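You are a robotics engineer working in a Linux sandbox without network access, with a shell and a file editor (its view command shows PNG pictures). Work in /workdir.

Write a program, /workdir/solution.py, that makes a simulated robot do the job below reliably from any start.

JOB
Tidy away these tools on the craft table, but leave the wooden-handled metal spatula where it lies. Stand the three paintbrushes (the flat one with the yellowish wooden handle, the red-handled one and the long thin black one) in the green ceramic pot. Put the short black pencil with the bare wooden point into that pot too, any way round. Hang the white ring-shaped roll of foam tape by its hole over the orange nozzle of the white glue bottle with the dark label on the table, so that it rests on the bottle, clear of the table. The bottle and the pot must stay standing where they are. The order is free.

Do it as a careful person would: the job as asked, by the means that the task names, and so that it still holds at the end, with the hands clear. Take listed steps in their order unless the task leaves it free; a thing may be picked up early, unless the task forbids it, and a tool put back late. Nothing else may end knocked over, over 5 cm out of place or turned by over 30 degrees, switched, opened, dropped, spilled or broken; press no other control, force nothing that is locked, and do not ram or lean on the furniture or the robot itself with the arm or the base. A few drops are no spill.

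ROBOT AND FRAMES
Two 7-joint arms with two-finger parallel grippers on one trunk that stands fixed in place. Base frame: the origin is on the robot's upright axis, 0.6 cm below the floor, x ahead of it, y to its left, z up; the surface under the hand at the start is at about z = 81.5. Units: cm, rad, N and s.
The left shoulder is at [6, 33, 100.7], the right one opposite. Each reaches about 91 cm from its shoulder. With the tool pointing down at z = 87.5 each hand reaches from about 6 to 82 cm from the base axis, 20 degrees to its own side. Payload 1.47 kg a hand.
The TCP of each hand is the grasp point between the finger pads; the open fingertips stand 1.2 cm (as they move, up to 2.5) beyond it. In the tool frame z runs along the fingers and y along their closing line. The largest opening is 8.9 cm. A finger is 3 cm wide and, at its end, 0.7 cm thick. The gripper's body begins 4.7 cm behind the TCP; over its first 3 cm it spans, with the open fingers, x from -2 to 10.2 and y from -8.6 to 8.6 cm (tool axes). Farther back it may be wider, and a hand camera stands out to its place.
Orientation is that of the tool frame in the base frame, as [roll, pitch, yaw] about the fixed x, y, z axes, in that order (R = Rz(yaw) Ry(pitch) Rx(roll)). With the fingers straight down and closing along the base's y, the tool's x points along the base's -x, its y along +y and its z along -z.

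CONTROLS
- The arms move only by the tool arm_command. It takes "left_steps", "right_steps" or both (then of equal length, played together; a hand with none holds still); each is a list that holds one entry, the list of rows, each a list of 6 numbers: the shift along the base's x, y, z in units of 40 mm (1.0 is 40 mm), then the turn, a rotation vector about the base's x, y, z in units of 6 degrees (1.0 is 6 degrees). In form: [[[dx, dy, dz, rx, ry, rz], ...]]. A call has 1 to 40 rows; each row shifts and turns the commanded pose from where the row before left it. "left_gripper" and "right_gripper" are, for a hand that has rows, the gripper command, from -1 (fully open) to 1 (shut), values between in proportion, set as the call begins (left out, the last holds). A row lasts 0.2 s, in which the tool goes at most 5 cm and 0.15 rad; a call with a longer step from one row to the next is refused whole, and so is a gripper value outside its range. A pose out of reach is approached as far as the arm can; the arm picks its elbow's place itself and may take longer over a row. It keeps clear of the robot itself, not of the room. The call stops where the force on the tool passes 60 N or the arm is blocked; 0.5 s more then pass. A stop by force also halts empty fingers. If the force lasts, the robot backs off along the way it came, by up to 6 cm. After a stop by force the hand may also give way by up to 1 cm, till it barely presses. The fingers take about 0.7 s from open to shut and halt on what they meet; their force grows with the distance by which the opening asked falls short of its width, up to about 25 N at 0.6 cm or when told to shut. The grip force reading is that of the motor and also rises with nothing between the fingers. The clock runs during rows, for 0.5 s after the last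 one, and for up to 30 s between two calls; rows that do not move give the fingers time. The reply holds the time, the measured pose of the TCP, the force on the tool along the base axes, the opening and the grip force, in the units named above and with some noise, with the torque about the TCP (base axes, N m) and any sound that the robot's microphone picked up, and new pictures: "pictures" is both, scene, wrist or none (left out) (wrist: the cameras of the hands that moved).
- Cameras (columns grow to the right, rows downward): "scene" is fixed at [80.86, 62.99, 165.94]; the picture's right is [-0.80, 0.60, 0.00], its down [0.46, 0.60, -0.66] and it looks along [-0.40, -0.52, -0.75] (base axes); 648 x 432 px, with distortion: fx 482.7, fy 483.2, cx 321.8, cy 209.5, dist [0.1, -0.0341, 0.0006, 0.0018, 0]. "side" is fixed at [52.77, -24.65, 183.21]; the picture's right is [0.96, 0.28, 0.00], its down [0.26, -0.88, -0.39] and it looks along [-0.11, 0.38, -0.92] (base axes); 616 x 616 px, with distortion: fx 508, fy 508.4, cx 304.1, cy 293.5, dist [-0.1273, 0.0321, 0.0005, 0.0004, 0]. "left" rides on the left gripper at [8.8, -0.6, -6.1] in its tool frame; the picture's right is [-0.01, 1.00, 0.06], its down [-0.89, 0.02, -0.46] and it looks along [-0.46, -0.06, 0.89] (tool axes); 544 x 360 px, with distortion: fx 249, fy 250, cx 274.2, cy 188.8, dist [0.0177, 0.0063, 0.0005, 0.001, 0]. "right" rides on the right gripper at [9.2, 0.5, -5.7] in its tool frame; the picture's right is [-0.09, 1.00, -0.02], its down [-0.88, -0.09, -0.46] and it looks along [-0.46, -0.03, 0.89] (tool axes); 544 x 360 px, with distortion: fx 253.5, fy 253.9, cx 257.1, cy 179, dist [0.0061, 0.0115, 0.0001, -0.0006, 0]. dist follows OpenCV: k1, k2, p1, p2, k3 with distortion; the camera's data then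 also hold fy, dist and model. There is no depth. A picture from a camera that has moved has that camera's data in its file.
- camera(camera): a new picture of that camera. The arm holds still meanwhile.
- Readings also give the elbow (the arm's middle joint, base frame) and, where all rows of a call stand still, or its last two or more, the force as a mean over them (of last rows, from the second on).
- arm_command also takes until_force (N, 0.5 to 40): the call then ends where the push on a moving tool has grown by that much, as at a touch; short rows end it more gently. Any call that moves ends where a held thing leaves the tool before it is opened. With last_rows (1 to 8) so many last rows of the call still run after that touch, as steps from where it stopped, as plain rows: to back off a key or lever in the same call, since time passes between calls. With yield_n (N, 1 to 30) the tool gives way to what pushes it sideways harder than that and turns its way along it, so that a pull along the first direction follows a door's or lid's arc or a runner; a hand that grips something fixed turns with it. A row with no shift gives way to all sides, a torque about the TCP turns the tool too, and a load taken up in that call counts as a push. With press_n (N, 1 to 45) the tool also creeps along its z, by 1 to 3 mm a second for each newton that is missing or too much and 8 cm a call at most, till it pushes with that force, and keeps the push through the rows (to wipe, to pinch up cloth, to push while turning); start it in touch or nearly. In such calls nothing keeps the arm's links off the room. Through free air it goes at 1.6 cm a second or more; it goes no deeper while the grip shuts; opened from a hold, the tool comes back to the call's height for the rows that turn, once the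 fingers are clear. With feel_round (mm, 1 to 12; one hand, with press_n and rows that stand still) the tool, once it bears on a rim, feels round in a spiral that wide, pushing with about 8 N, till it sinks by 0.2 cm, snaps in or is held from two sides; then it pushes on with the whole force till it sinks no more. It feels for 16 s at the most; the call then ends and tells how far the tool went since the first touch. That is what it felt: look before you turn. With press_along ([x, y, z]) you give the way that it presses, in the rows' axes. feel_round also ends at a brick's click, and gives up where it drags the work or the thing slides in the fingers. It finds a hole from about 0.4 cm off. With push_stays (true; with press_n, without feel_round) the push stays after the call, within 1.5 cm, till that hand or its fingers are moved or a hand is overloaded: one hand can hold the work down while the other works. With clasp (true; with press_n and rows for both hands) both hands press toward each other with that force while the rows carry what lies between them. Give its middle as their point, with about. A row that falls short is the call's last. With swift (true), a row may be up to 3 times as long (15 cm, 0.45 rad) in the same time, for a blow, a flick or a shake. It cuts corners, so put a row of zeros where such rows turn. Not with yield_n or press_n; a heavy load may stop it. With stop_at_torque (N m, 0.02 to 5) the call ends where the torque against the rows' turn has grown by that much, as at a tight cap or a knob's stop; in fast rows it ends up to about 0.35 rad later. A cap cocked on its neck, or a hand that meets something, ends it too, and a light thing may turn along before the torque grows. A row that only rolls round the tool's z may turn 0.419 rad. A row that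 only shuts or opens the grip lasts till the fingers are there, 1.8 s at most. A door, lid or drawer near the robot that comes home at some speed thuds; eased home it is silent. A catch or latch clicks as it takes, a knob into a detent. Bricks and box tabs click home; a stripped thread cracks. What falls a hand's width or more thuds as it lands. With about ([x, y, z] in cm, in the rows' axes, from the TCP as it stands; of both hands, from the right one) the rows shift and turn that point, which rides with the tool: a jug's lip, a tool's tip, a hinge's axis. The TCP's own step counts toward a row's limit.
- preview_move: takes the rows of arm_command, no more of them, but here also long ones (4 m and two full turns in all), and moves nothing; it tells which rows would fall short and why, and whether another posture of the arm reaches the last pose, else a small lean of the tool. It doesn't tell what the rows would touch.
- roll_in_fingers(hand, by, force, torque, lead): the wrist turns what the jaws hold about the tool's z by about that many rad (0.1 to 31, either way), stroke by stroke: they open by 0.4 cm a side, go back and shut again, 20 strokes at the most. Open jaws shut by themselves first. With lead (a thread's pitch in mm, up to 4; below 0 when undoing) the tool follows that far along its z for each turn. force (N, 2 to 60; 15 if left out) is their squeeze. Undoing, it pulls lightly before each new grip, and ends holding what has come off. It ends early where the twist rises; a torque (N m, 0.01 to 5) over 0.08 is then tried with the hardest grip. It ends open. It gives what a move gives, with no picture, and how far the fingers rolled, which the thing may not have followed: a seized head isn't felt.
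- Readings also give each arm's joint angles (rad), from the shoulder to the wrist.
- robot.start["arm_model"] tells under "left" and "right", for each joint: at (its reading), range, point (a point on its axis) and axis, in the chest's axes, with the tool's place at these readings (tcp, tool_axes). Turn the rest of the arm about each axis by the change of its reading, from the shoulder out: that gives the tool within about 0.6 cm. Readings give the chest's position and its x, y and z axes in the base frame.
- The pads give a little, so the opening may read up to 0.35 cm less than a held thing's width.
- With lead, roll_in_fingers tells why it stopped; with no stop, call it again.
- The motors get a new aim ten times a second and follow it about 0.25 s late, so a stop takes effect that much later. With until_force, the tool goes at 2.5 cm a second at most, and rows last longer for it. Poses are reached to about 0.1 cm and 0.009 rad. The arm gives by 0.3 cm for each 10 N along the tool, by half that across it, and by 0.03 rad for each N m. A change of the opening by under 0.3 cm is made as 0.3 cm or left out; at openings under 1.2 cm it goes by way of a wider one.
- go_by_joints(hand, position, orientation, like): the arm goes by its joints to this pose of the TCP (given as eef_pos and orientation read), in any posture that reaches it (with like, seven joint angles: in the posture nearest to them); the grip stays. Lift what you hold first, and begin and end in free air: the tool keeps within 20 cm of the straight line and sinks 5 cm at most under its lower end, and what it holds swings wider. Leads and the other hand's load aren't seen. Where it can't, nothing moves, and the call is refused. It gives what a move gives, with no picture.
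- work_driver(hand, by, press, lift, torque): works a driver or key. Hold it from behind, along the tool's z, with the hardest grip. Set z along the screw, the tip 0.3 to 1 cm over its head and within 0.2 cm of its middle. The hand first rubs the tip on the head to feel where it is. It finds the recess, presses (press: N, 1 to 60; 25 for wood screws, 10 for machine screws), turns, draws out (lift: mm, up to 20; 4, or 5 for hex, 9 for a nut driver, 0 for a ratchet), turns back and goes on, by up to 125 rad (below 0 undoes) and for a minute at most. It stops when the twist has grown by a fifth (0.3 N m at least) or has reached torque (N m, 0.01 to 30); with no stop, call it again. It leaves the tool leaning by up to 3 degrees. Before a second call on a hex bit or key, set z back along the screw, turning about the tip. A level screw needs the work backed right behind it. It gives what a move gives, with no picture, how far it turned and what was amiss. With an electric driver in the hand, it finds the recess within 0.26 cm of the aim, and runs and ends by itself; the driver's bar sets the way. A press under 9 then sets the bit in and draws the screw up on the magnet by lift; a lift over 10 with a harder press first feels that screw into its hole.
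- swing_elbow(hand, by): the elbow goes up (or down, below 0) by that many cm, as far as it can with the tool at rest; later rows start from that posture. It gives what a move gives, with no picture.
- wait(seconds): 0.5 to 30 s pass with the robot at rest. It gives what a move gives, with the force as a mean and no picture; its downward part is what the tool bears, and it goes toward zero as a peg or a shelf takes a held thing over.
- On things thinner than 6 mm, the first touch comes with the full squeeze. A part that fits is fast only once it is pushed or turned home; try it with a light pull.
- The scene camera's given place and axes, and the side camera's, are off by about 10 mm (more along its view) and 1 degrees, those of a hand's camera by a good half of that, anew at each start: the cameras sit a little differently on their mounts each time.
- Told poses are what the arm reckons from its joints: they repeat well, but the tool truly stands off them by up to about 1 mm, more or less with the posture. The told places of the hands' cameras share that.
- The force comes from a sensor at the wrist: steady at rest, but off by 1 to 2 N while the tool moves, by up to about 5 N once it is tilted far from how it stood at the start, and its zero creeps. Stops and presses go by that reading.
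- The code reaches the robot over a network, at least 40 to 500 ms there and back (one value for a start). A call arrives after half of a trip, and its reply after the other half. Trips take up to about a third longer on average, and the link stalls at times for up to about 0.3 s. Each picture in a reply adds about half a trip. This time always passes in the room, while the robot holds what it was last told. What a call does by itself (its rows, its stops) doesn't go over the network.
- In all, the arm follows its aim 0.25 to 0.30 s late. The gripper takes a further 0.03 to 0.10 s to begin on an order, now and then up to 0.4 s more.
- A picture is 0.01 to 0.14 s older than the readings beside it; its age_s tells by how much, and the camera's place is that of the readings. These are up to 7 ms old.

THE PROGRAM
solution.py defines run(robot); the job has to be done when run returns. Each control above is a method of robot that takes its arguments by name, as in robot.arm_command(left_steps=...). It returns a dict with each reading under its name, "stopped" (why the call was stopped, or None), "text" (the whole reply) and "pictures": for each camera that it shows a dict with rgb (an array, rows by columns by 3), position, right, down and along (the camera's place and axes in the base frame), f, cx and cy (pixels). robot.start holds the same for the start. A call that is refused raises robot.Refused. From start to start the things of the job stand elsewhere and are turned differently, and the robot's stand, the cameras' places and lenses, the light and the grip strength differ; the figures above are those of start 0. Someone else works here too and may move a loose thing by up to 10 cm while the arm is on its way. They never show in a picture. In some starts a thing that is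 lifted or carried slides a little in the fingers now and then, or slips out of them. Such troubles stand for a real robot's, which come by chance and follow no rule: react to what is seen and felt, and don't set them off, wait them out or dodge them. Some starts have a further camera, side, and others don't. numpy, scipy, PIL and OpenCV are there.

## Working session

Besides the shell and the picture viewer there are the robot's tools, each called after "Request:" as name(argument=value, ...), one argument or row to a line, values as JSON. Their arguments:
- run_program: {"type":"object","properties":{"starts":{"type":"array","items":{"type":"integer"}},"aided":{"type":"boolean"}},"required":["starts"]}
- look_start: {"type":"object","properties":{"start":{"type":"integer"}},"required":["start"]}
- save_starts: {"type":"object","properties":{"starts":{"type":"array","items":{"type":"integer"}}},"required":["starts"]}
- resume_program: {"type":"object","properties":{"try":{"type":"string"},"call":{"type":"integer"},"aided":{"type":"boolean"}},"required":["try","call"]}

Start 0 reads:
t: 0.0
left_eef_pos: [31.58, 23.14, 119.29]
left_orientation: [-3.14, 0.0, -3.141]
left_wrist_force: [0.0, 0.0, 0.0]
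left_moment: [0.0, 0.0, 0.0]
left_grip_width: 8.89
left_gripper_force: 0.1
left_joint angles: [1.299, -0.719, -0.476, 1.881, -0.325, 1.904, -2.325]
left_elbow: [4.1, 48.9, 125.82]
right_eef_pos: [38.46, -7.67, 114.25]
right_orientation: [3.141, 0.0, -3.142]
right_wrist_force: [0.0, 0.0, 0.0]
right_moment: [0.0, 0.0, 0.0]
right_grip_width: 8.89
right_gripper_force: 0.0
right_joint angles: [0.675, -0.195, -0.01, 1.745, -0.002, 1.59, -2.477]
right_elbow: [5.59, -33.43, 130.5]
chest position: [-0.0, -0.01, 100.71]
chest axes: [[1.0, 0.0, 0.0], [0.0, 1.0, 0.0], [0.0, 0.0, 1.0]]
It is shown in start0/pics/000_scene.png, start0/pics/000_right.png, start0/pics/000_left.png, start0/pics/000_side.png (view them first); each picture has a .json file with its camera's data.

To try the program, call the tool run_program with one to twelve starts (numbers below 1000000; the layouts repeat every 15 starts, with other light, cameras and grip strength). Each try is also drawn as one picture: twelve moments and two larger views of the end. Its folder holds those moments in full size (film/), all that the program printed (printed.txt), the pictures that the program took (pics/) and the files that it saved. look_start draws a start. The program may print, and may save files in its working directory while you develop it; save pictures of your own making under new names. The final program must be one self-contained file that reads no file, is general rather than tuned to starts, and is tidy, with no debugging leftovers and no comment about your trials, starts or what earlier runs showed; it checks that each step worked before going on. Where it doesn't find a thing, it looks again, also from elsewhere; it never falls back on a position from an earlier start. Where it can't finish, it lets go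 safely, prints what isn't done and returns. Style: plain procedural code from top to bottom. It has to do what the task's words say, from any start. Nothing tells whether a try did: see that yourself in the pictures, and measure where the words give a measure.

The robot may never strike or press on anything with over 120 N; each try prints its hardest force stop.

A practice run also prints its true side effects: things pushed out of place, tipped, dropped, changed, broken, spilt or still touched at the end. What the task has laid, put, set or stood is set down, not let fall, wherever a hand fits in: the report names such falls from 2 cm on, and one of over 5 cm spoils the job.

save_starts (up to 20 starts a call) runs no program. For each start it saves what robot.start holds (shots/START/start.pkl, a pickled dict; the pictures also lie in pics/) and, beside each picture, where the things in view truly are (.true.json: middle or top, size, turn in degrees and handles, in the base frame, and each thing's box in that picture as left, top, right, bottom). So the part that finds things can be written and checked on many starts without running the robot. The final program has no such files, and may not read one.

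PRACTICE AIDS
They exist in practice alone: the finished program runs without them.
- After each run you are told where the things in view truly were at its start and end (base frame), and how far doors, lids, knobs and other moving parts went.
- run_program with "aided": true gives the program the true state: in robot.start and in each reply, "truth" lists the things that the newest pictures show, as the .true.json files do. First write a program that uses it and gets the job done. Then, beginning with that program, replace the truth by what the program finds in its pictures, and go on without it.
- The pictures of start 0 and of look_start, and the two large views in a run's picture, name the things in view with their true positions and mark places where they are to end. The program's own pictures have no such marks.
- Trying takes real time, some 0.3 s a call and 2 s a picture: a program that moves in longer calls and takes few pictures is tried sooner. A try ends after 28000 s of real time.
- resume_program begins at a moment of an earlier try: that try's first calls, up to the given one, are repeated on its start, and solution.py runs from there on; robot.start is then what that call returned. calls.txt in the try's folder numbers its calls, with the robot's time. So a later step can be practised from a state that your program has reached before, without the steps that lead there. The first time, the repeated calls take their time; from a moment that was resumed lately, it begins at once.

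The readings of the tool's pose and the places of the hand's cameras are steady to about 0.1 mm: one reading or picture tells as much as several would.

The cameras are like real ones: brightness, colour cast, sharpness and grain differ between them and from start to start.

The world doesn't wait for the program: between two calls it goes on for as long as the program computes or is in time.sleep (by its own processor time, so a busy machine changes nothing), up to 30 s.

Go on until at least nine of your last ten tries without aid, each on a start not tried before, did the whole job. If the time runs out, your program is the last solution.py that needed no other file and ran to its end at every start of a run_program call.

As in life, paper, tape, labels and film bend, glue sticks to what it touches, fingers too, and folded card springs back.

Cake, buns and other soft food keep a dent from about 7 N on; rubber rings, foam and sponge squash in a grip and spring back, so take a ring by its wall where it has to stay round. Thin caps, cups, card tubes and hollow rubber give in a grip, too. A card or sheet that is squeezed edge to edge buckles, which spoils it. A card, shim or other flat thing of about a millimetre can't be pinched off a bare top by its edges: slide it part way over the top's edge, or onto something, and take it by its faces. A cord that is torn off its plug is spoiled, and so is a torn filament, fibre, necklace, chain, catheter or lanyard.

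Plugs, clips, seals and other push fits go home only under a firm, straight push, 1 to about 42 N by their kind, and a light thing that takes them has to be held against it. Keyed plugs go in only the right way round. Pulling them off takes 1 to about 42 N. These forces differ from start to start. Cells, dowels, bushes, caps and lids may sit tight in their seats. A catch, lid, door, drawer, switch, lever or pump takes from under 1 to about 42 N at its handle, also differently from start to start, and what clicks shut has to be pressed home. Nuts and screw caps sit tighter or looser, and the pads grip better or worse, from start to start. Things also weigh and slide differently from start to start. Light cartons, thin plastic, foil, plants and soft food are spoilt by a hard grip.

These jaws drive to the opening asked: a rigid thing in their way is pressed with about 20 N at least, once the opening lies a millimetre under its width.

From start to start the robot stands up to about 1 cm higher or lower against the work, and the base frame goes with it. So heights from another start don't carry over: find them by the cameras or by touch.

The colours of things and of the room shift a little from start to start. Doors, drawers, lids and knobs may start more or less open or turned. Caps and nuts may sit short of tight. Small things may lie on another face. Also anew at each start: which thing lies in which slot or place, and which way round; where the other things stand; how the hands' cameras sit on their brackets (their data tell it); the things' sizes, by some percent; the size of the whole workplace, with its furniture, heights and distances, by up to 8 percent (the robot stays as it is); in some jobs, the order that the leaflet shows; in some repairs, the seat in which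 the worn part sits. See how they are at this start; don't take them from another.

```bash
cd /workdir && ls -laR . | head -50 && cat start0/pics/*.json && nproc && free -g && python3 -c "import cv2, numpy, scipy, sys; print(cv2.__version__, numpy.__version__, scipy.__version__, sys.version)"
```

```text
.:
total 16
drwxr-xr-x  4 agent agent 4096 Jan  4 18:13 .
drwxr-xr-x 22 root  root  4096 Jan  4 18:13 ..
drwxr-xr-x  2 agent agent 4096 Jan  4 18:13 pics
drwxr-xr-x  3 agent agent 4096 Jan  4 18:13 start0

./pics:
total 8
drwxr-xr-x 2 agent agent 4096 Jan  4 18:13 .
drwxr-xr-x 4 agent agent 4096 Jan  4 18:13 ..

./start0:
total 12
drwxr-xr-x 3 agent agent 4096 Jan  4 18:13 .
drwxr-xr-x 4 agent agent 4096 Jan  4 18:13 ..
drwxr-xr-x 2 agent agent 4096 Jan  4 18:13 pics

./start0/pics:
total 1828
drwxr-xr-x 2 agent agent   4096 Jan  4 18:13 .
drwxr-xr-x 3 agent agent   4096 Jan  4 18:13 ..
-rw-r--r-- 1 agent agent    273 Jan  1  1970 000_left.json
-rw-r--r-- 1 agent agent 401010 Jan  1  1970 000_left.png
-rw-r--r-- 1 agent agent    274 Jan  1  1970 000_right.json
-rw-r--r-- 1 agent agent 293633 Jan  1  1970 000_right.png
-rw-r--r-- 1 agent agent    271 Jan  1  1970 000_scene.json
-rw-r--r-- 1 agent agent 508967 Jan  1  1970 000_scene.png
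-rw-r--r-- 1 agent agent    273 Jan  1  1970 000_side.json
-rw-r--r-- 1 agent agent 635983 Jan  1  1970 000_side.png
{"position": [22.96, 22.52, 125.29], "right": [0.0117, 0.9979, -0.0635], "down": [0.8898, 0.0186, 0.4561], "along": [0.4563, -0.0619, -0.8877], "f": 249.0, "cx": 274.2, "cy": 188.8, "fy": 250.0, "dist": [0.0177, 0.0063, 0.0005, 0.001, 0], "model": "radial", "age_s": 0.026}{"position": [29.21, -7.08, 119.94], "right": [0.094, 0.9954, 0.0192], "down": [0.8845, -0.0923, 0.4573], "along": [0.4569, -0.0259, -0.8892], "f": 253.5, "cx": 257.1, "cy": 179.0, "fy": 253.9, "dist": [0.0061, 0.0115, 0.0001, -0.0006, 0], "model": "radial", "age_s": 0.025}{"position": [80.86, 62.99, 165.94], "right": [-0.7966, 0.6045, 0.0], "down": [0.4555, 0.6003, -0.6574], "along": [-0.3974, -0.5237, -0.7536], "f": 482.7, "cx": 321.8, "cy": 209.5, "fy": 483.2, "dist": [0.1, -0.0341, 0.0006, 0.0018, 0], "model": "radial", "age_s": 0.069}{"position": [52.77, -24.65, 183.21], "right": [0.9587, 0.2843, 0.0], "down": [0.2613, -0.8812, -0.3939], "along": [-0.112, 0.3777, -0.9191], "f": 508.0, "cx": 304.1, "cy": 293.5, "fy": 508.4, "dist": [-0.1273, 0.0321, 0.0005, 0.0004, 0], "model": "radial", "age_s": 0.076}2
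               total        used        free      shared  buff/cache   available
Mem:               3           0           3           0           0           3
Swap:              0           0           0
4.12.0 2.3.5 1.16.1 3.13.15 (main, Aug  5 2026, 12:25:43) [GCC 15.3.0]
```

View /workdir/start0/pics/000_scene.png

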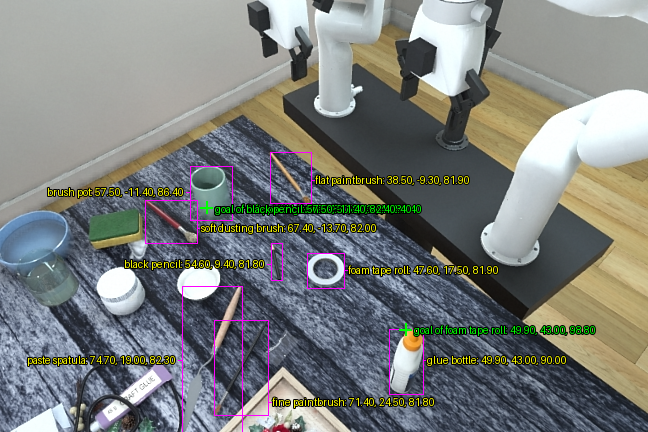

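View /workdir/start0/pics/000_side.png

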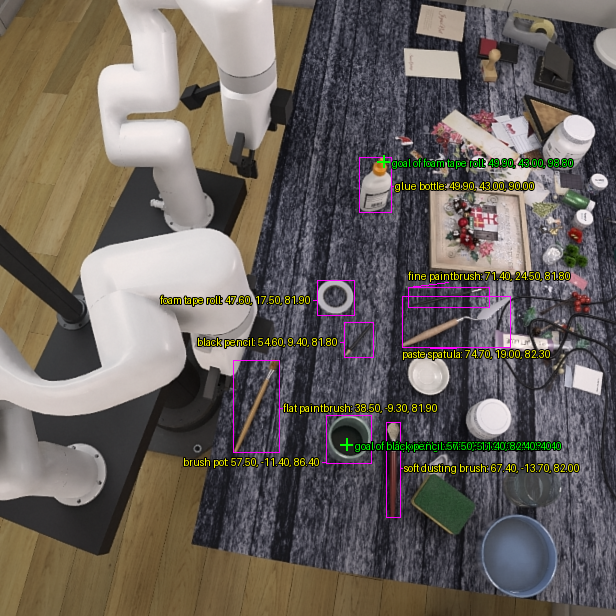

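View /workdir/start0/pics/000_left.png

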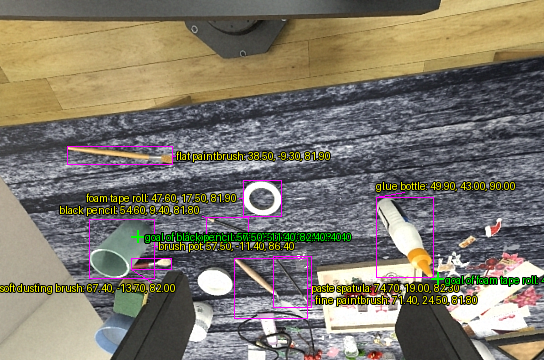

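View /workdir/start0/pics/000_right.png

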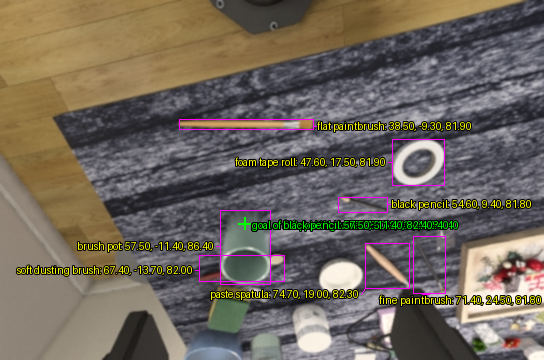

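Request:
save_starts(
  starts=[0,1,2,3,4,5,6,7,8,9,10,11,12,13,14,15,16,17,18,19],
)

```text
shots/0: start.pkl, pics/000_scene.true.json, pics/000_right.true.json, pics/000_left.true.json, pics/000_side.true.json
shots/1: start.pkl, pics/000_scene.true.json, pics/000_right.true.json, pics/000_left.true.json, pics/000_side.true.json
shots/2: start.pkl, pics/000_scene.true.json, pics/000_right.true.json, pics/000_left.true.json, pics/000_side.true.json
shots/3: start.pkl, pics/000_scene.true.json, pics/000_right.true.json, pics/000_left.true.json, pics/000_side.true.json
shots/4: start.pkl, pics/000_scene.true.json, pics/000_right.true.json, pics/000_left.true.json, pics/000_side.true.json
shots/5: start.pkl, pics/000_scene.true.json, pics/000_right.true.json, pics/000_left.true.json, pics/000_side.true.json
shots/6: start.pkl, pics/000_scene.true.json, pics/000_right.true.json, pics/000_left.true.json, pics/000_side.true.json
shots/7: start.pkl, pics/000_scene.true.json, pics/000_right.true.json, pics/000_left.true.json, pics/000_side.true.json
shots/8: start.pkl, pics/000_scene.true.json, pics/000_right.true.json, pics/000_left.true.json, pics/000_side.true.json
shots/9: start.pkl, pics/000_scene.true.json, pics/000_right.true.json, pics/000_left.true.json, pics/000_side.true.json
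shots/10: start.pkl, pics/000_scene.true.json, pics/000_right.true.json, pics/000_left.true.json, pics/000_side.true.json
shots/11: start.pkl, pics/000_scene.true.json, pics/000_right.true.json, pics/000_left.true.json, pics/000_side.true.json
shots/12: start.pkl, pics/000_scene.true.json, pics/000_right.true.json, pics/000_left.true.json, pics/000_side.true.json
shots/13: start.pkl, pics/000_scene.true.json, pics/000_right.true.json, pics/000_left.true.json, pics/000_side.true.json
shots/14: start.pkl, pics/000_scene.true.json, pics/000_right.true.json, pics/000_left.true.json, pics/000_side.true.json
shots/15: start.pkl, pics/000_scene.true.json, pics/000_right.true.json, pics/000_left.true.json, pics/000_side.true.json
shots/16: start.pkl, pics/000_scene.true.json, pics/000_right.true.json, pics/000_left.true.json, pics/000_side.true.json
shots/17: start.pkl, pics/000_scene.true.json, pics/000_right.true.json, pics/000_left.true.json, pics/000_side.true.json
shots/18: start.pkl, pics/000_scene.true.json, pics/000_right.true.json, pics/000_left.true.json, pics/000_side.true.json
shots/19: start.pkl, pics/000_scene.true.json, pics/000_right.true.json, pics/000_left.true.json, pics/000_side.true.json
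```

```bash
cd /workdir && ls -R shots/0 shots/1; cat shots/0/pics/000_scene.true.json; python3 -c "
import pickle
s=pickle.load(open('shots/0/start.pkl','rb'))
for k,v in s.items():
    if k=='pictures':
        for c,p in v.items():
            print(c,{a:(b.shape if hasattr(b,'shape') else b) for a,b in p.items()})
    else: print(k,repr(v))
"; pip list 2>/dev/null
```

```text
shots/0:
pics
start.pkl

shots/0/pics:
000_left.json
000_left.png
000_left.true.json
000_right.json
000_right.png
000_right.true.json
000_scene.json
000_scene.png
000_scene.true.json
000_side.json
000_side.png
000_side.true.json

shots/1:
pics
start.pkl

shots/1/pics:
000_left.json
000_left.png
000_left.true.json
000_right.json
000_right.png
000_right.true.json
000_scene.json
000_scene.png
000_scene.true.json
000_side.json
000_side.png
000_side.true.json
{"time_s": 0.0, "things": [{"name": "paste spatula", "centre": [74.7, 19.0, 82.3], "size": [27.2, 3.1, 1.7], "yaw": -140.0, "tilt": 0, "foot_top_z": [81.4, 83.1], "box": [182, 286, 242, 432]}, {"name": "flat paintbrush", "centre": [38.5, -9.3, 81.9], "size": [19.7, 1.5, 1.0], "yaw": 84.0, "tilt": 9, "foot_top_z": [81.3, 82.5], "box": [270, 152, 311, 203]}, {"name": "brush pot", "centre": [57.5, -11.4, 86.4], "size": [7.5, 7.5, 9.9], "yaw": 96.0, "tilt": 0, "foot_top_z": [81.5, 91.3], "box": [190, 166, 232, 220]}, {"name": "soft dusting brush", "centre": [67.4, -13.7, 82.0], "size": [17.6, 2.4, 1.1], "yaw": 102.0, "tilt": 0, "foot_top_z": [81.5, 82.6], "box": [145, 200, 197, 243]}, {"name": "fine paintbrush", "centre": [71.4, 24.5, 81.8], "size": [18.7, 0.7, 0.7], "yaw": 30.0, "tilt": 0, "foot_top_z": [81.5, 82.1], "box": [214, 320, 268, 415]}, {"name": "black pencil", "centre": [54.6, 9.4, 81.8], "size": [9.4, 0.7, 0.7], "yaw": -113.0, "tilt":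 0, "foot_top_z": [81.5, 82.2], "box": [271, 243, 282, 280]}, {"name": "foam tape roll", "centre": [47.6, 17.5, 81.9], "size": [7.8, 7.8, 0.9], "yaw": 48.0, "tilt": 0, "foot_top_z": [81.5, 82.3], "box": [307, 253, 344, 288]}, {"name": "glue bottle", "centre": [49.9, 43.0, 90.0], "size": [6.4, 4.1, 17.0], "yaw": -149.0, "tilt": 0, "foot_top_z": [81.5, 98.4], "box": [389, 329, 423, 394]}]}stopped None
text 't: 0.0\nleft_eef_pos: [31.58, 23.14, 119.29]\nleft_orientation: [-3.14, 0.0, -3.141]\nleft_wrist_force: [0.0, 0.0, 0.0]\nleft_moment: [0.0, 0.0, 0.0]\nleft_grip_width: 8.89\nleft_gripper_force: 0.1\nleft_joint angles: [1.299, -0.719, -0.476, 1.881, -0.325, 1.904, -2.325]\nleft_elbow: [4.1, 48.9, 125.82]\nright_eef_pos: [38.46, -7.67, 114.25]\nright_orientation: [3.141, 0.0, -3.142]\nright_wrist_force: [0.0, 0.0, 0.0]\nright_moment: [0.0, 0.0, 0.0]\nright_grip_width: 8.89\nright_gripper_force: 0.0\nright_joint angles: [0.675, -0.195, -0.01, 1.745, -0.002, 1.59, -2.477]\nright_elbow: [5.59, -33.43, 130.5]\nchest position: [-0.0, -0.01, 100.71]\nchest axes: [[1.0, 0.0, 0.0], [0.0, 1.0, 0.0], [0.0, 0.0, 1.0]]'
t 0.0
left_eef_pos [31.58, 23.14, 119.29]
left_orientation [-3.14, 0.0, -3.141]
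left_wrist_force [0.0, 0.0, 0.0]
left_moment [0.0, 0.0, 0.0]
left_grip_width 8.89
left_gripper_force 0.1
left_joint angles [1.299, -0.719, -0.476, 1.881, -0.325, 1.904, -2.325]
left_elbow [4.1, 48.9, 125.82]
right_eef_pos [38.46, -7.67, 114.25]
right_orientation [3.141, 0.0, -3.142]
right_wrist_force [0.0, 0.0, 0.0]
right_moment [0.0, 0.0, 0.0]
right_grip_width 8.89
right_gripper_force 0.0
right_joint angles [0.675, -0.195, -0.01, 1.745, -0.002, 1.59, -2.477]
right_elbow [5.59, -33.43, 130.5]
chest position [-0.0, -0.01, 100.71]
chest axes [[1.0, 0.0, 0.0], [0.0, 1.0, 0.0], [0.0, 0.0, 1.0]]
scene {'position': (3,), 'right': (3,), 'down': (3,), 'along': (3,), 'f': 482.7, 'cx': 321.8, 'cy': 209.5, 'fy': 483.2, 'dist': (5,), 'model': 'radial', 'age_s': 0.069, 'rgb': (432, 648, 3)}
right {'position': (3,), 'right': (3,), 'down': (3,), 'along': (3,), 'f': 253.5, 'cx': 257.1, 'cy': 179.0, 'fy': 253.9, 'dist': (5,), 'model': 'radial', 'age_s': 0.025, 'rgb': (360, 544, 3)}
left {'position': (3,), 'right': (3,), 'down': (3,), 'along': (3,), 'f': 249.0, 'cx': 274.2, 'cy': 188.8, 'fy': 250.0, 'dist': (5,), 'model': 'radial', 'age_s': 0.026, 'rgb': (360, 544, 3)}
side {'position': (3,), 'right': (3,), 'down': (3,), 'along': (3,), 'f': 508.0, 'cx': 304.1, 'cy': 293.5, 'fy': 508.4, 'dist': (5,), 'model': 'radial', 'age_s': 0.076, 'rgb': (616, 616, 3)}
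arm_model {'left': {'at': [1.29852, -0.7189, -0.47717, 1.88112, -0.32515, 1.90328, -2.3246], 'range': [[-3.05433, 3.05433], [-2.02458, 2.05949], [-3.05433, 3.05433], [-0.05236, 3.15905], [-3.05433, 3.05433], [-1.65806, 3.10669], [-3.05433, 3.05433]], 'point': [[6.0, 33.0, 0.0], [6.0, 33.0, 0.0], [0.81, 51.59, 22.05], [4.08, 48.85, 25.12], [26.38, 28.7, 43.27], [26.38, 28.7, 43.27], [31.58, 23.14, 33.58]], 'axis': [[0.0, 0.0, -1.0], [0.9632, 0.2689, 0.0], [0.1771, -0.6343, -0.7525], [0.7627, 0.5717, -0.3025], [-0.6465, 0.6892, -0.3273], [0.7295, 0.684, -0.0007], [-0.0001, 0.0011, 1.0]], 'slides': [False, False, False, False, False, False, False], 'tcp': [31.59, 23.13, 18.6], 'tool_axes': [[-1.0, 0.0007, -0.0001], [0.0007, 1.0, -0.0011], [0.0001, -0.0011, -1.0]]}, 'right': {'at': [0.67562, -0.19478, -0.01117, 1.74481, -0.00227, 1.59052, -2.47627], 'range': [[-3.05433, 3.05433], [-2.02458, 2.05949], [-3.05433, 3.05433], [-0.05236, 3.15905], [-3.05433, 3.05433], [-1.65806, 3.10669], [-3.05433, 3.05433]], 'point': [[6.0, -33.0, 0.0], [6.0, -33.0, 0.0], [1.58, -36.55, 28.75], [5.63, -33.37, 29.76], [32.47, -12.36, 38.22], [32.47, -12.36, 38.22], [38.46, -7.67, 28.53]], 'axis': [[0.0, 0.0, 1.0], [-0.6254, 0.7803, 0.0], [-0.151, -0.121, 0.9811], [-0.6168, 0.7871, 0.0022], [0.787, 0.6167, 0.0207], [-0.6168, 0.7871, -0.0001], [0.0008, 0.0005, -1.0]], 'slides': [False, False, False, False, False, False, False], 'tcp': [38.47, -7.66, 13.55], 'tool_axes': [[-1.0, 0.0007, -0.0008], [0.0007, 1.0, 0.0005], [0.0008, 0.0005, -1.0]]}}
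```

```bash
cd /workdir && mkdir -p dev && cat > dev/truth.py <<'E'
import json,glob,pickle
def truth(s):
    d={}
    for f in glob.glob(f'/workdir/shots/{s}/pics/*.true.json'):
        for t in json.load(open(f))['things']: d[t['name']]=t
    return d
def start(s): return pickle.load(open(f'/workdir/shots/{s}/start.pkl','rb'))
E
cd dev; python3 -c "
from truth import *
names=sorted(truth(0))
for n in names:
    print(n)
    for s in range(20):
        t=truth(s).get(n)
        print('  ',s,None if t is None else [t[k] for k in ('centre','size','yaw','tilt','foot_top_z')])
for s in range(20):
    st=start(s); print(s,st['left_eef_pos'],st['right_eef_pos'],st['left_orientation'],st['right_orientation'],{c:(p['position'].round().tolist(),p['rgb'].shape[:2],p['f']) for c,p in st['pictures'].items()}, set(truth(s))-set(names))
"
```

```text
black pencil
   0 [[54.6, 9.4, 81.8], [9.4, 0.7, 0.7], -113.0, 0, [81.5, 82.2]]
   1 [[61.9, -7.9, 84.5], [9.7, 0.7, 0.7], 96.0, 0, [84.2, 84.9]]
   2 [[42.9, -13.5, 72.0], [8.5, 0.7, 0.7], 96.0, 0, [71.7, 72.4]]
   3 [[33.6, 1.2, 85.5], [9.8, 0.8, 0.8], 4.0, 0, [85.1, 85.9]]
   4 [[36.7, 8.8, 75.3], [8.8, 0.7, 0.7], -172.0, 0, [75.0, 75.7]]
   5 [[41.9, -18.4, 80.3], [9.4, 0.7, 0.7], 106.0, 0, [80.0, 80.7]]
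   6 [[52.3, 7.0, 73.7], [8.6, 0.7, 0.7], 72.0, 0, [73.4, 74.1]]
   7 [[41.4, -13.4, 74.4], [8.7, 0.7, 0.7], 62.0, 0, [74.1, 74.8]]
   8 [[48.4, -19.8, 82.2], [9.5, 0.7, 0.7], -36.0, 0, [81.8, 82.5]]
   9 [[36.6, 0.0, 80.6], [9.3, 0.7, 0.7], 156.0, 0, [80.3, 81.0]]
   10 [[40.3, -10.5, 73.4], [8.6, 0.7, 0.7], 35.0, 0, [73.0, 73.7]]
   11 [[40.2, -24.2, 83.2], [9.8, 0.8, 0.8], 77.0, 0, [82.8, 83.6]]
   12 [[40.6, -30.5, 74.5], [8.6, 0.7, 0.7], -32.0, 0, [74.1, 74.8]]
   13 [[47.1, -2.4, 74.2], [8.6, 0.7, 0.7], -19.0, 0, [73.9, 74.6]]
   14 [[51.7, -16.1, 73.0], [8.4, 0.6, 0.6], -18.0, 0, [72.6, 73.3]]
   15 [[54.6, 9.5, 81.8], [9.4, 0.7, 0.7], -113.0, 0, [81.5, 82.2]]
   16 [[61.9, -7.9, 84.5], [9.7, 0.7, 0.7], 96.0, 0, [84.2, 84.9]]
   17 [[42.9, -13.5, 72.0], [8.5, 0.7, 0.7], 96.0, 0, [71.7, 72.4]]
   18 [[33.6, 1.2, 85.5], [9.8, 0.8, 0.8], 4.0, 0, [85.1, 85.9]]
   19 [[36.7, 8.8, 75.3], [8.8, 0.7, 0.7], -172.0, 0, [75.0, 75.7]]
brush pot
   0 [[57.5, -11.4, 86.4], [7.5, 7.5, 9.9], 96.0, 0, [81.5, 91.3]]
   1 [[38.9, 4.4, 89.2], [7.7, 7.7, 10.2], 42.0, 0, [84.2, 94.3]]
   2 [[55.5, -29.1, 76.1], [6.7, 6.7, 8.8], -24.0, 0, [71.7, 80.5]]
   3 [[47.1, -7.2, 90.3], [7.8, 7.8, 10.3], 143.0, 0, [85.1, 95.4]]
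   4 [[55.5, -4.8, 79.6], [7.0, 7.0, 9.2], -22.0, 0, [75.0, 84.2]]
   5 [[57.0, -5.0, 84.9], [7.4, 7.4, 9.8], 170.0, 0, [80.0, 89.8]]
   6 [[48.0, -15.4, 77.9], [6.8, 6.8, 9.0], 118.0, 0, [73.4, 82.4]]
   7 [[57.0, -1.9, 78.6], [6.9, 6.9, 9.1], -90.0, 0, [74.1, 83.2]]
   8 [[53.9, -0.8, 86.8], [7.5, 7.5, 9.9], 55.0, 0, [81.8, 91.7]]
   9 [[58.9, 6.9, 85.2], [7.4, 7.4, 9.7], 152.0, 0, [80.3, 90.0]]
   10 [[54.8, -1.6, 77.5], [6.8, 6.8, 9.0], 25.0, 0, [73.0, 82.0]]
   11 [[43.8, -2.3, 87.9], [7.7, 7.7, 10.2], -18.0, 0, [82.8, 93.0]]
   12 [[44.1, -4.3, 78.6], [6.8, 6.8, 9.0], 97.0, 0, [74.1, 83.1]]
   13 [[38.5, -4.0, 78.4], [6.8, 6.8, 9.0], 168.0, 0, [73.9, 82.9]]
   14 [[50.0, -2.2, 77.0], [6.7, 6.7, 8.8], 103.0, 0, [72.6, 81.4]]
   15 [[57.5, -11.4, 86.4], [7.5, 7.5, 9.9], 96.0, 0, [81.5, 91.3]]
   16 [[38.9, 4.4, 89.2], [7.7, 7.7, 10.2], 42.0, 0, [84.2, 94.3]]
   17 [[55.5, -29.1, 76.1], [6.7, 6.7, 8.8], -24.0, 0, [71.7, 80.5]]
   18 [[47.1, -7.2, 90.3], [7.8, 7.8, 10.3], 143.0, 0, [85.1, 95.4]]
   19 [[55.5, -4.8, 79.6], [7.0, 7.0, 9.2], -22.0, 0, [75.0, 84.2]]
fine paintbrush
   0 [[71.4, 24.5, 81.8], [18.7, 0.7, 0.7], 30.0, 0, [81.5, 82.1]]
   1 [[77.9, 5.5, 84.5], [19.3, 0.7, 0.7], 16.0, 10, [84.1, 84.9]]
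   2 [[74.7, 8.0, 72.0], [16.8, 0.6, 0.6], 18.0, 9, [71.7, 72.3]]
   3 [[74.5, 4.0, 85.5], [19.4, 0.7, 0.7], 16.0, 0, [85.1, 85.8]]
   4 [[70.7, 4.9, 75.3], [17.5, 0.6, 0.6], 18.0, 9, [74.9, 75.6]]
   5 [[82.4, 11.1, 80.3], [18.6, 0.7, 0.7], 20.0, 9, [79.9, 80.7]]
   6 [[70.9, 15.8, 73.7], [17.0, 0.6, 0.6], 23.0, 10, [73.4, 74.1]]
   7 [[73.8, 14.6, 74.4], [17.2, 0.6, 0.6], 23.0, 9, [74.0, 74.7]]
   8 [[75.0, 14.5, 82.1], [18.8, 0.7, 0.7], 24.0, 9, [81.7, 82.5]]
   9 [[74.5, 8.9, 80.6], [18.5, 0.7, 0.7], 17.0, 9, [80.2, 81.0]]
   10 [[73.5, 14.9, 73.3], [17.0, 0.6, 0.6], 24.0, 9, [73.0, 73.7]]
   11 [[77.0, 7.8, 83.2], [19.3, 0.7, 0.7], 18.0, 9, [82.8, 83.5]]
   12 [[75.9, 10.2, 74.4], [17.0, 0.6, 0.6], 17.0, 9, [74.1, 74.8]]
   13 [[75.3, 9.6, 74.2], [17.0, 0.6, 0.6], 20.0, 9, [73.9, 74.6]]
   14 [[68.8, 16.9, 72.9], [16.6, 0.6, 0.6], 25.0, 9, [72.6, 73.3]]
   15 [[71.4, 24.5, 81.8], [18.7, 0.7, 0.7], 30.0, 0, [81.5, 82.1]]
   16 [[77.9, 5.5, 84.5], [19.3, 0.7, 0.7], 16.0, 10, [84.1, 84.9]]
   17 [[74.7, 8.0, 72.0], [16.8, 0.6, 0.6], 18.0, 9, [71.7, 72.3]]
   18 [[74.5, 4.0, 85.5], [19.4, 0.7, 0.7], 16.0, 0, [85.1, 85.8]]
   19 [[70.7, 4.9, 75.3], [17.5, 0.6, 0.6], 18.0, 9, [74.9, 75.6]]
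flat paintbrush
   0 [[38.5, -9.3, 81.9], [19.7, 1.5, 1.0], 84.0, 9, [81.3, 82.5]]
   1 [[38.5, -24.8, 84.6], [20.3, 1.5, 1.0], 79.0, 9, [84.0, 85.3]]
   2 [[37.6, -29.7, 72.1], [17.7, 1.3, 0.9], 83.0, 9, [71.6, 72.7]]
   3 [[42.4, -34.7, 85.6], [20.5, 1.6, 1.0], 77.0, 9, [85.0, 86.2]]
   4 [[59.2, -30.4, 75.4], [18.5, 1.4, 0.9], -82.0, 9, [74.9, 76.0]]
   5 [[57.9, -19.6, 80.4], [19.6, 1.5, 0.9], -109.0, 9, [79.8, 81.0]]
   6 [[62.6, -20.0, 73.8], [18.0, 1.4, 0.9], -96.0, 9, [73.3, 74.4]]
   7 [[64.1, -20.0, 74.5], [18.2, 1.4, 0.9], -87.0, 9, [74.0, 75.1]]
   8 [[65.1, -23.9, 82.3], [19.8, 1.5, 1.0], -79.0, 9, [81.7, 82.9]]
   9 [[61.6, -23.5, 80.7], [19.5, 1.5, 0.9], -101.0, 9, [80.2, 81.3]]
   10 [[46.9, -21.3, 73.5], [17.9, 1.4, 0.9], -156.0, 9, [72.9, 74.0]]
   11 [[63.2, -29.3, 83.3], [20.4, 1.5, 1.0], -96.0, 9, [82.7, 83.9]]
   12 [[61.9, -23.8, 74.6], [17.9, 1.4, 0.9], -95.0, 9, [74.0, 75.1]]
   13 [[66.1, -22.8, 74.3], [18.0, 1.4, 0.9], -76.0, 9, [73.8, 74.9]]
   14 [[61.0, -17.7, 73.1], [17.6, 1.3, 0.9], -87.0, 9, [72.5, 73.6]]
   15 [[38.5, -9.3, 81.9], [19.7, 1.5, 1.0], 84.0, 9, [81.3, 82.5]]
   16 [[38.5, -24.8, 84.6], [20.3, 1.5, 1.0], 79.0, 9, [84.0, 85.3]]
   17 [[37.6, -29.7, 72.1], [17.7, 1.3, 0.9], 83.0, 9, [71.6, 72.7]]
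   18 [[42.4, -34.7, 85.6], [20.5, 1.6, 1.0], 77.0, 9, [85.0, 86.2]]
   19 [[59.2, -30.4, 75.4], [18.5, 1.4, 0.9], -82.0, 9, [74.9, 76.0]]
foam tape roll
   0 [[47.6, 17.5, 81.9], [7.8, 7.8, 0.9], 48.0, 0, [81.5, 82.3]]
   1 [[53.0, -2.6, 84.6], [8.4, 8.4, 0.9], 151.0, 0, [84.2, 85.1]]
   2 [[58.6, 7.2, 72.1], [6.9, 6.9, 0.8], -153.0, 0, [71.7, 72.5]]
   3 [[36.4, 11.4, 85.6], [8.2, 8.2, 0.9], 0.0, 0, [85.1, 86.1]]
   4 [[37.5, -2.8, 75.4], [7.4, 7.4, 0.8], -179.0, 0, [75.0, 75.8]]
   5 [[50.4, 3.1, 80.4], [7.6, 7.6, 0.9], 92.0, 0, [80.0, 80.8]]
   6 [[40.1, 7.2, 73.8], [7.1, 7.1, 0.8], 90.0, 0, [73.4, 74.2]]
   7 [[48.1, 7.8, 74.5], [7.4, 7.4, 0.8], 164.0, 0, [74.1, 74.9]]
   8 [[40.3, 4.5, 82.3], [8.0, 8.0, 0.9], 74.0, 0, [81.8, 82.7]]
   9 [[42.0, 13.4, 80.7], [7.6, 7.6, 0.9], -74.0, 0, [80.3, 81.1]]
   10 [[41.1, 1.7, 73.4], [7.4, 7.4, 0.8], -82.0, 0, [73.0, 73.9]]
   11 [[52.2, 11.3, 83.3], [8.2, 8.2, 0.9], 49.0, 0, [82.8, 83.7]]
   12 [[56.3, 1.2, 74.5], [7.1, 7.1, 0.8], -102.0, 0, [74.1, 74.9]]
   13 [[49.8, 16.0, 74.3], [7.5, 7.5, 0.8], 31.0, 0, [73.9, 74.7]]
   14 [[44.9, 12.3, 73.0], [7.2, 7.2, 0.8], 108.0, 0, [72.6, 73.5]]
   15 [[47.6, 17.5, 81.9], [7.8, 7.8, 0.9], 48.0, 0, [81.5, 82.3]]
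   16 [[53.0, -2.6, 84.6], [8.4, 8.4, 0.9], 151.0, 0, [84.2, 85.1]]
   17 [[58.6, 7.2, 72.1], [6.9, 6.9, 0.8], -153.0, 0, [71.7, 72.5]]
   18 [[36.4, 11.4, 85.6], [8.2, 8.2, 0.9], 0.0, 0, [85.1, 86.1]]
   19 [[37.5, -2.8, 75.4], [7.4, 7.4, 0.8], -179.0, 0, [75.0, 75.8]]
glue bottle
   0 [[49.9, 43.0, 90.0], [6.4, 4.1, 17.0], -149.0, 0, [81.5, 98.4]]
   1 [[62.1, 10.0, 93.4], [7.0, 4.4, 18.4], -74.0, 0, [84.2, 102.6]]
   2 [[63.5, 18.6, 79.2], [5.7, 3.6, 15.0], -162.0, 0, [71.7, 86.7]]
   3 [[49.2, 11.7, 94.1], [6.7, 4.3, 17.9], -35.0, 0, [85.1, 103.0]]
   4 [[46.3, 13.0, 83.0], [6.1, 3.9, 16.1], 4.0, 0, [75.0, 91.1]]
   5 [[53.7, 14.0, 88.3], [6.3, 4.0, 16.7], -162.0, 0, [80.0, 96.7]]
   6 [[48.7, 20.7, 81.2], [5.8, 3.7, 15.5], -167.0, 0, [73.4, 88.9]]
   7 [[49.5, 15.4, 82.1], [6.1, 3.9, 16.1], 19.0, 0, [74.1, 90.2]]
   8 [[59.6, 23.0, 90.6], [6.6, 4.2, 17.6], -143.0, 0, [81.8, 99.4]]
   9 [[53.3, 15.3, 88.6], [6.3, 4.0, 16.7], -31.0, 0, [80.3, 97.0]]
   10 [[58.5, 18.4, 81.2], [6.1, 3.9, 16.3], 178.0, 0, [73.0, 89.3]]
   11 [[58.0, 21.8, 91.8], [6.8, 4.3, 17.9], 123.0, 0, [82.8, 100.7]]
   12 [[62.7, 19.6, 81.9], [5.9, 3.7, 15.6], 74.0, 0, [74.1, 89.8]]
   13 [[54.7, 34.9, 82.1], [6.1, 3.9, 16.3], 180.0, 0, [73.9, 90.2]]
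   14 [[55.0, 18.7, 80.5], [5.9, 3.8, 15.7], 59.0, 0, [72.6, 88.3]]
   15 [[49.9, 43.0, 90.0], [6.4, 4.1, 17.0], -149.0, 0, [81.5, 98.4]]
   16 [[62.1, 10.0, 93.4], [7.0, 4.4, 18.4], -74.0, 0, [84.2, 102.6]]
   17 [[63.5, 18.6, 79.2], [5.7, 3.6, 15.0], -162.0, 0, [71.7, 86.7]]
   18 [[49.2, 11.7, 94.1], [6.7, 4.3, 17.9], -35.0, 0, [85.1, 103.0]]
   19 [[46.3, 13.0, 83.0], [6.1, 3.9, 16.1], 4.0, 0, [75.0, 91.1]]
paste spatula
   0 [[74.7, 19.0, 82.3], [27.2, 3.1, 1.7], -140.0, 0, [81.4, 83.1]]
   1 [[79.8, -0.8, 84.9], [24.9, 2.8, 1.6], -153.0, 0, [84.1, 85.7]]
   2 [[76.6, 2.5, 72.4], [24.8, 2.8, 1.5], -152.0, 0, [71.7, 73.2]]
   3 [[76.5, -2.3, 85.9], [26.3, 3.0, 1.6], -153.0, 0, [85.1, 86.7]]
   4 [[72.7, -0.8, 75.7], [24.0, 2.7, 1.5], -152.0, 0, [74.9, 76.4]]
   5 [[84.6, 5.2, 80.7], [25.4, 2.9, 1.6], -149.0, 0, [79.9, 81.5]]
   6 [[73.2, 10.5, 74.1], [23.0, 2.6, 1.4], -146.0, 0, [73.4, 74.8]]
   7 [[76.1, 9.2, 74.8], [25.6, 2.9, 1.6], -147.0, 0, [74.0, 75.6]]
   8 [[77.7, 8.6, 82.5], [25.1, 2.9, 1.6], -146.0, 0, [81.8, 83.3]]
   9 [[76.6, 2.9, 81.1], [26.5, 3.0, 1.6], -152.0, 0, [80.2, 81.9]]
   10 [[76.0, 9.5, 73.7], [23.1, 2.6, 1.4], -146.0, 0, [73.0, 74.4]]
   11 [[79.2, 1.7, 83.6], [25.4, 2.9, 1.6], -151.0, 0, [82.8, 84.3]]
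   12 [[77.7, 4.6, 74.8], [23.1, 2.6, 1.4], -153.0, 0, [74.1, 75.5]]
   13 [[77.4, 4.2, 74.6], [23.0, 2.6, 1.4], -150.0, 0, [73.9, 75.3]]
   14 [[71.3, 11.8, 73.3], [23.6, 2.7, 1.5], -144.0, 0, [72.6, 74.1]]
   15 [[74.7, 19.0, 82.3], [27.2, 3.1, 1.7], -140.0, 0, [81.4, 83.1]]
   16 [[79.8, -0.8, 84.9], [24.9, 2.8, 1.6], -153.0, 0, [84.1, 85.7]]
   17 [[76.6, 2.5, 72.4], [24.8, 2.8, 1.5], -152.0, 0, [71.7, 73.2]]
   18 [[76.5, -2.3, 85.9], [26.3, 3.0, 1.6], -153.0, 0, [85.1, 86.7]]
   19 [[72.7, -0.8, 75.7], [24.0, 2.7, 1.5], -152.0, 0, [74.9, 76.4]]
soft dusting brush
   0 [[67.4, -13.7, 82.0], [17.6, 2.4, 1.1], 102.0, 0, [81.5, 82.6]]
   1 [[64.4, -32.8, 84.7], [18.2, 2.5, 1.2], 87.0, 0, [84.2, 85.3]]
   2 [[62.4, -21.5, 72.2], [15.8, 2.1, 1.0], 84.0, 0, [71.7, 72.7]]
   3 [[60.1, -31.0, 85.7], [18.3, 2.5, 1.2], -80.0, 0, [85.1, 86.3]]
   4 [[37.4, -19.1, 75.5], [16.5, 2.2, 1.1], -22.0, 0, [75.0, 76.0]]
   5 [[71.9, -23.9, 80.5], [17.5, 2.4, 1.1], -67.0, 0, [80.0, 81.1]]
   6 [[35.6, -16.3, 73.9], [16.1, 2.2, 1.0], 60.0, 0, [73.4, 74.5]]
   7 [[48.4, -11.8, 74.6], [16.3, 2.2, 1.1], 82.0, 0, [74.1, 75.1]]
   8 [[37.3, -27.2, 82.4], [17.7, 2.4, 1.1], 54.0, 0, [81.8, 82.9]]
   9 [[31.0, -33.5, 80.8], [17.4, 2.4, 1.1], 54.0, 0, [80.3, 81.4]]
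   10 [[64.6, -18.9, 73.5], [16.0, 2.2, 1.0], 117.0, 0, [73.0, 74.1]]
   11 [[52.8, -25.9, 83.4], [18.2, 2.5, 1.2], 34.0, 0, [82.8, 84.0]]
   12 [[40.7, -18.5, 74.6], [16.0, 2.2, 1.0], 6.0, 0, [74.1, 75.2]]
   13 [[50.9, -21.5, 74.4], [16.1, 2.2, 1.0], -39.0, 0, [73.9, 74.9]]
   14 [[47.1, -26.8, 73.2], [15.7, 2.1, 1.0], 139.0, 0, [72.6, 73.7]]
   15 [[67.4, -13.7, 82.0], [17.6, 2.4, 1.1], 102.0, 0, [81.5, 82.6]]
   16 [[64.4, -32.8, 84.7], [18.2, 2.5, 1.2], 87.0, 0, [84.2, 85.3]]
   17 [[62.4, -21.5, 72.2], [15.8, 2.1, 1.0], 84.0, 0, [71.7, 72.7]]
   18 [[60.1, -31.0, 85.7], [18.3, 2.5, 1.2], -80.0, 0, [85.1, 86.3]]
   19 [[37.4, -19.1, 75.5], [16.5, 2.2, 1.1], -22.0, 0, [75.0, 76.0]]
0 [31.58, 23.14, 119.29] [38.46, -7.67, 114.25] [-3.14, 0.0, -3.141] [3.141, 0.0, -3.142] {'scene': ([81.0, 63.0, 166.0], (432, 648), 482.7), 'right': ([29.0, -7.0, 120.0], (360, 544), 253.5), 'left': ([23.0, 23.0, 125.0], (360, 544), 249.0), 'side': ([53.0, -25.0, 183.0], (616, 616), 508.0)} set()
1 [37.23, 12.07, 119.24] [35.09, -17.42, 126.72] [-3.142, 0.0, 3.14] [3.141, 0.0, 3.14] {'scene': ([114.0, -27.0, 166.0], (432, 648), 375.4), 'right': ([26.0, -17.0, 133.0], (360, 544), 255.9), 'left': ([29.0, 12.0, 125.0], (360, 544), 213.8), 'side': ([62.0, -17.0, 194.0], (616, 616), 544.4)} set()
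2 [43.8, 15.12, 106.54] [37.8, -26.6, 109.29] [-3.142, 0.002, -3.14] [-3.141, -0.002, -3.142] {'scene': ([50.0, -71.0, 152.0], (432, 648), 435.2), 'right': ([28.0, -27.0, 116.0], (360, 544), 223.2), 'left': ([35.0, 15.0, 113.0], (360, 544), 232.0), 'side': ([78.0, 31.0, 203.0], (616, 616), 753.6)} {'clear wrapper'}
3 [36.74, 13.53, 121.09] [35.02, -17.54, 120.4] [-3.141, 0.0, 3.142] [3.142, 0.0, -3.141] {'scene': ([107.0, -11.0, 172.0], (432, 648), 395.9), 'right': ([26.0, -17.0, 127.0], (360, 544), 218.9), 'left': ([28.0, 14.0, 127.0], (360, 544), 246.5), 'side': ([56.0, -41.0, 192.0], (616, 616), 568.5)} set()
4 [45.04, 10.55, 105.37] [41.18, -21.07, 109.36] [3.142, 0.0, -3.142] [3.141, 0.0, -3.141] {'scene': ([110.0, -27.0, 151.0], (432, 648), 408.3), 'right': ([32.0, -20.0, 115.0], (360, 544), 216.1), 'left': ([37.0, 11.0, 111.0], (360, 544), 218.7), 'side': ([54.0, -34.0, 178.0], (616, 616), 591.4)} {'fox card', 'small sorting dish', 'clear wrapper', 'snow paint jar lid'}
5 [37.73, 10.4, 118.23] [34.31, -18.86, 117.04] [-3.14, 0.0, 3.14] [-3.14, -0.001, 3.141] {'scene': ([128.0, 17.0, 146.0], (432, 648), 425.7), 'right': ([26.0, -19.0, 123.0], (360, 544), 250.8), 'left': ([29.0, 11.0, 124.0], (360, 544), 204.6), 'side': ([51.0, -3.0, 189.0], (616, 616), 547.6)} set()
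6 [45.75, 19.52, 106.68] [36.09, -15.12, 110.64] [3.14, -0.001, 3.141] [3.14, 0.0, -3.141] {'scene': ([87.0, 74.0, 179.0], (432, 648), 577.2), 'right': ([27.0, -15.0, 116.0], (360, 544), 239.9), 'left': ([37.0, 19.0, 112.0], (360, 544), 209.3), 'side': ([57.0, -7.0, 178.0], (616, 616), 573.3)} {'clear wrapper'}
7 [35.57, 16.32, 111.33] [40.13, -23.01, 106.88] [3.141, 0.0, 3.14] [3.14, 0.0, 3.141] {'scene': ([86.0, 60.0, 137.0], (432, 648), 518.5), 'right': ([32.0, -22.0, 113.0], (360, 544), 196.6), 'left': ([27.0, 16.0, 117.0], (360, 544), 209.3), 'side': ([56.0, 21.0, 176.0], (616, 616), 602.8)} set()
8 [37.01, 12.75, 123.64] [33.03, -21.07, 116.95] [3.142, 0.0, -3.141] [3.138, 0.002, 3.142] {'scene': ([73.0, 65.0, 148.0], (432, 648), 544.2), 'right': ([24.0, -21.0, 123.0], (360, 544), 228.2), 'left': ([28.0, 13.0, 130.0], (360, 544), 235.0), 'side': ([62.0, 17.0, 185.0], (616, 616), 600.9)} set()
9 [35.83, 15.78, 114.29] [35.83, -15.81, 112.77] [-3.142, 0.0, -3.142] [3.14, 0.0, -3.14] {'scene': ([106.0, -7.0, 168.0], (432, 648), 417.1), 'right': ([27.0, -16.0, 119.0], (360, 544), 231.3), 'left': ([27.0, 16.0, 120.0], (360, 544), 231.3), 'side': ([59.0, -24.0, 223.0], (616, 616), 768.7)} set()
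10 [41.67, 20.13, 103.37] [43.29, -16.29, 106.45] [3.142, 0.0, -3.141] [3.142, 0.0, -3.141] {'scene': ([80.0, 37.0, 163.0], (432, 648), 474.9), 'right': ([34.0, -17.0, 112.0], (360, 544), 218.9), 'left': ([33.0, 20.0, 109.0], (360, 544), 251.6), 'side': ([53.0, 11.0, 213.0], (616, 616), 738.7)} {'clear wrapper'}
11 [36.5, 14.15, 114.41] [34.52, -18.47, 122.26] [-3.141, 0.0, 3.141] [-3.141, 0.0, -3.141] {'scene': ([80.0, -51.0, 173.0], (432, 648), 401.9), 'right': ([26.0, -18.0, 128.0], (360, 544), 247.7), 'left': ([28.0, 15.0, 120.0], (360, 544), 241.7), 'side': ([44.0, 21.0, 185.0], (616, 616), 531.0)} set()
12 [36.81, 13.4, 113.59] [42.24, -18.98, 104.73] [-3.142, 0.0, 3.141] [3.14, 0.001, 3.14] {'scene': ([95.0, 54.0, 142.0], (432, 648), 505.9), 'right': ([33.0, -19.0, 110.0], (360, 544), 208.4), 'left': ([28.0, 13.0, 119.0], (360, 544), 235.2), 'side': ([63.0, -16.0, 181.0], (616, 616), 642.5)} {'small sorting dish', 'sponge'}
13 [43.86, 14.81, 105.45] [35.83, -15.89, 113.09] [-3.141, 0.0, -3.141] [3.14, -0.002, 3.138] {'scene': ([116.0, -6.0, 153.0], (432, 648), 387.3), 'right': ([27.0, -15.0, 119.0], (360, 544), 218.6), 'left': ([35.0, 15.0, 112.0], (360, 544), 209.5), 'side': ([56.0, 13.0, 182.0], (616, 616), 460.4)} {'clear wrapper'}
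14 [45.09, 66.71, 107.52] [43.19, -16.58, 106.38] [-3.142, 0.0, -3.142] [3.142, 0.0, -3.141] {'scene': ([84.0, -62.0, 141.0], (432, 648), 448.8), 'right': ([34.0, -17.0, 112.0], (360, 544), 227.0), 'left': ([37.0, 67.0, 114.0], (360, 544), 206.0), 'side': ([82.0, 43.0, 183.0], (616, 616), 487.4)} {'small sorting dish', 'paper baubles cutout', 'paper hat cutout', 'greeting card', 'plywood sledge shape', 'paper poinsettia'}
15 [31.44, 23.27, 114.18] [38.04, -9.45, 122.12] [3.14, 0.0, 3.141] [-3.14, 0.002, 3.141] {'scene': ([108.0, -28.0, 155.0], (432, 648), 411.1), 'right': ([29.0, -10.0, 128.0], (360, 544), 220.7), 'left': ([23.0, 23.0, 120.0], (360, 544), 253.2), 'side': ([66.0, 3.0, 189.0], (616, 616), 508.8)} set()
16 [38.38, 56.55, 114.19] [34.26, -18.94, 123.48] [-3.141, 0.0, 3.141] [3.141, 0.002, 3.141] {'scene': ([67.0, -48.0, 187.0], (432, 648), 424.9), 'right': ([25.0, -19.0, 130.0], (360, 544), 237.0), 'left': ([30.0, 56.0, 120.0], (360, 544), 248.0), 'side': ([42.0, 16.0, 204.0], (616, 616), 598.0)} set()
17 [38.25, 8.27, 105.9] [41.93, -26.06, 107.88] [-3.14, 0.0, 3.142] [3.141, 0.0, -3.142] {'scene': ([103.0, 73.0, 165.0], (432, 648), 588.8), 'right': ([32.0, -26.0, 114.0], (360, 544), 229.0), 'left': ([30.0, 8.0, 112.0], (360, 544), 224.4), 'side': ([72.0, 4.0, 175.0], (616, 616), 525.7)} {'sponge'}
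18 [37.08, 12.58, 117.39] [33.45, -20.36, 123.25] [-3.141, 0.002, 3.141] [3.14, 0.003, 3.142] {'scene': ([62.0, -75.0, 171.0], (432, 648), 429.3), 'right': ([25.0, -20.0, 129.0], (360, 544), 210.9), 'left': ([28.0, 13.0, 123.0], (360, 544), 217.3), 'side': ([66.0, -10.0, 194.0], (616, 616), 526.9)} {'clear wrapper'}
19 [37.4, 11.63, 109.25] [34.41, -18.74, 115.0] [-3.14, 0.0, 3.14] [-3.142, -0.002, 3.136] {'scene': ([77.0, 43.0, 154.0], (432, 648), 487.4), 'right': ([25.0, -18.0, 121.0], (360, 544), 209.8), 'left': ([29.0, 11.0, 115.0], (360, 544), 228.0), 'side': ([77.0, -16.0, 176.0], (616, 616), 577.2)} {'clear wrapper'}
```

```bash
cd /workdir/dev; mkdir -p out; python3 -c "
from truth import *
import numpy as np, cv2
for k in range(0,16,4):
    ims=[start(s)['pictures']['side']['rgb'] for s in range(k,k+4)]
    im=np.vstack([np.hstack(ims[:2]),np.hstack(ims[2:])])
    cv2.imwrite(f'out/side{k}.png',im[...,::-1])
for k in range(0,18,6):
    ims=[start(s)['pictures']['scene']['rgb'] for s in range(k,k+6)]
    im=np.vstack([np.hstack(ims[:2]),np.hstack(ims[2:4]),np.hstack(ims[4:])])
    cv2.imwrite(f'out/scene{k}.png',im[...,::-1])
"
```

```text
(no output)
```

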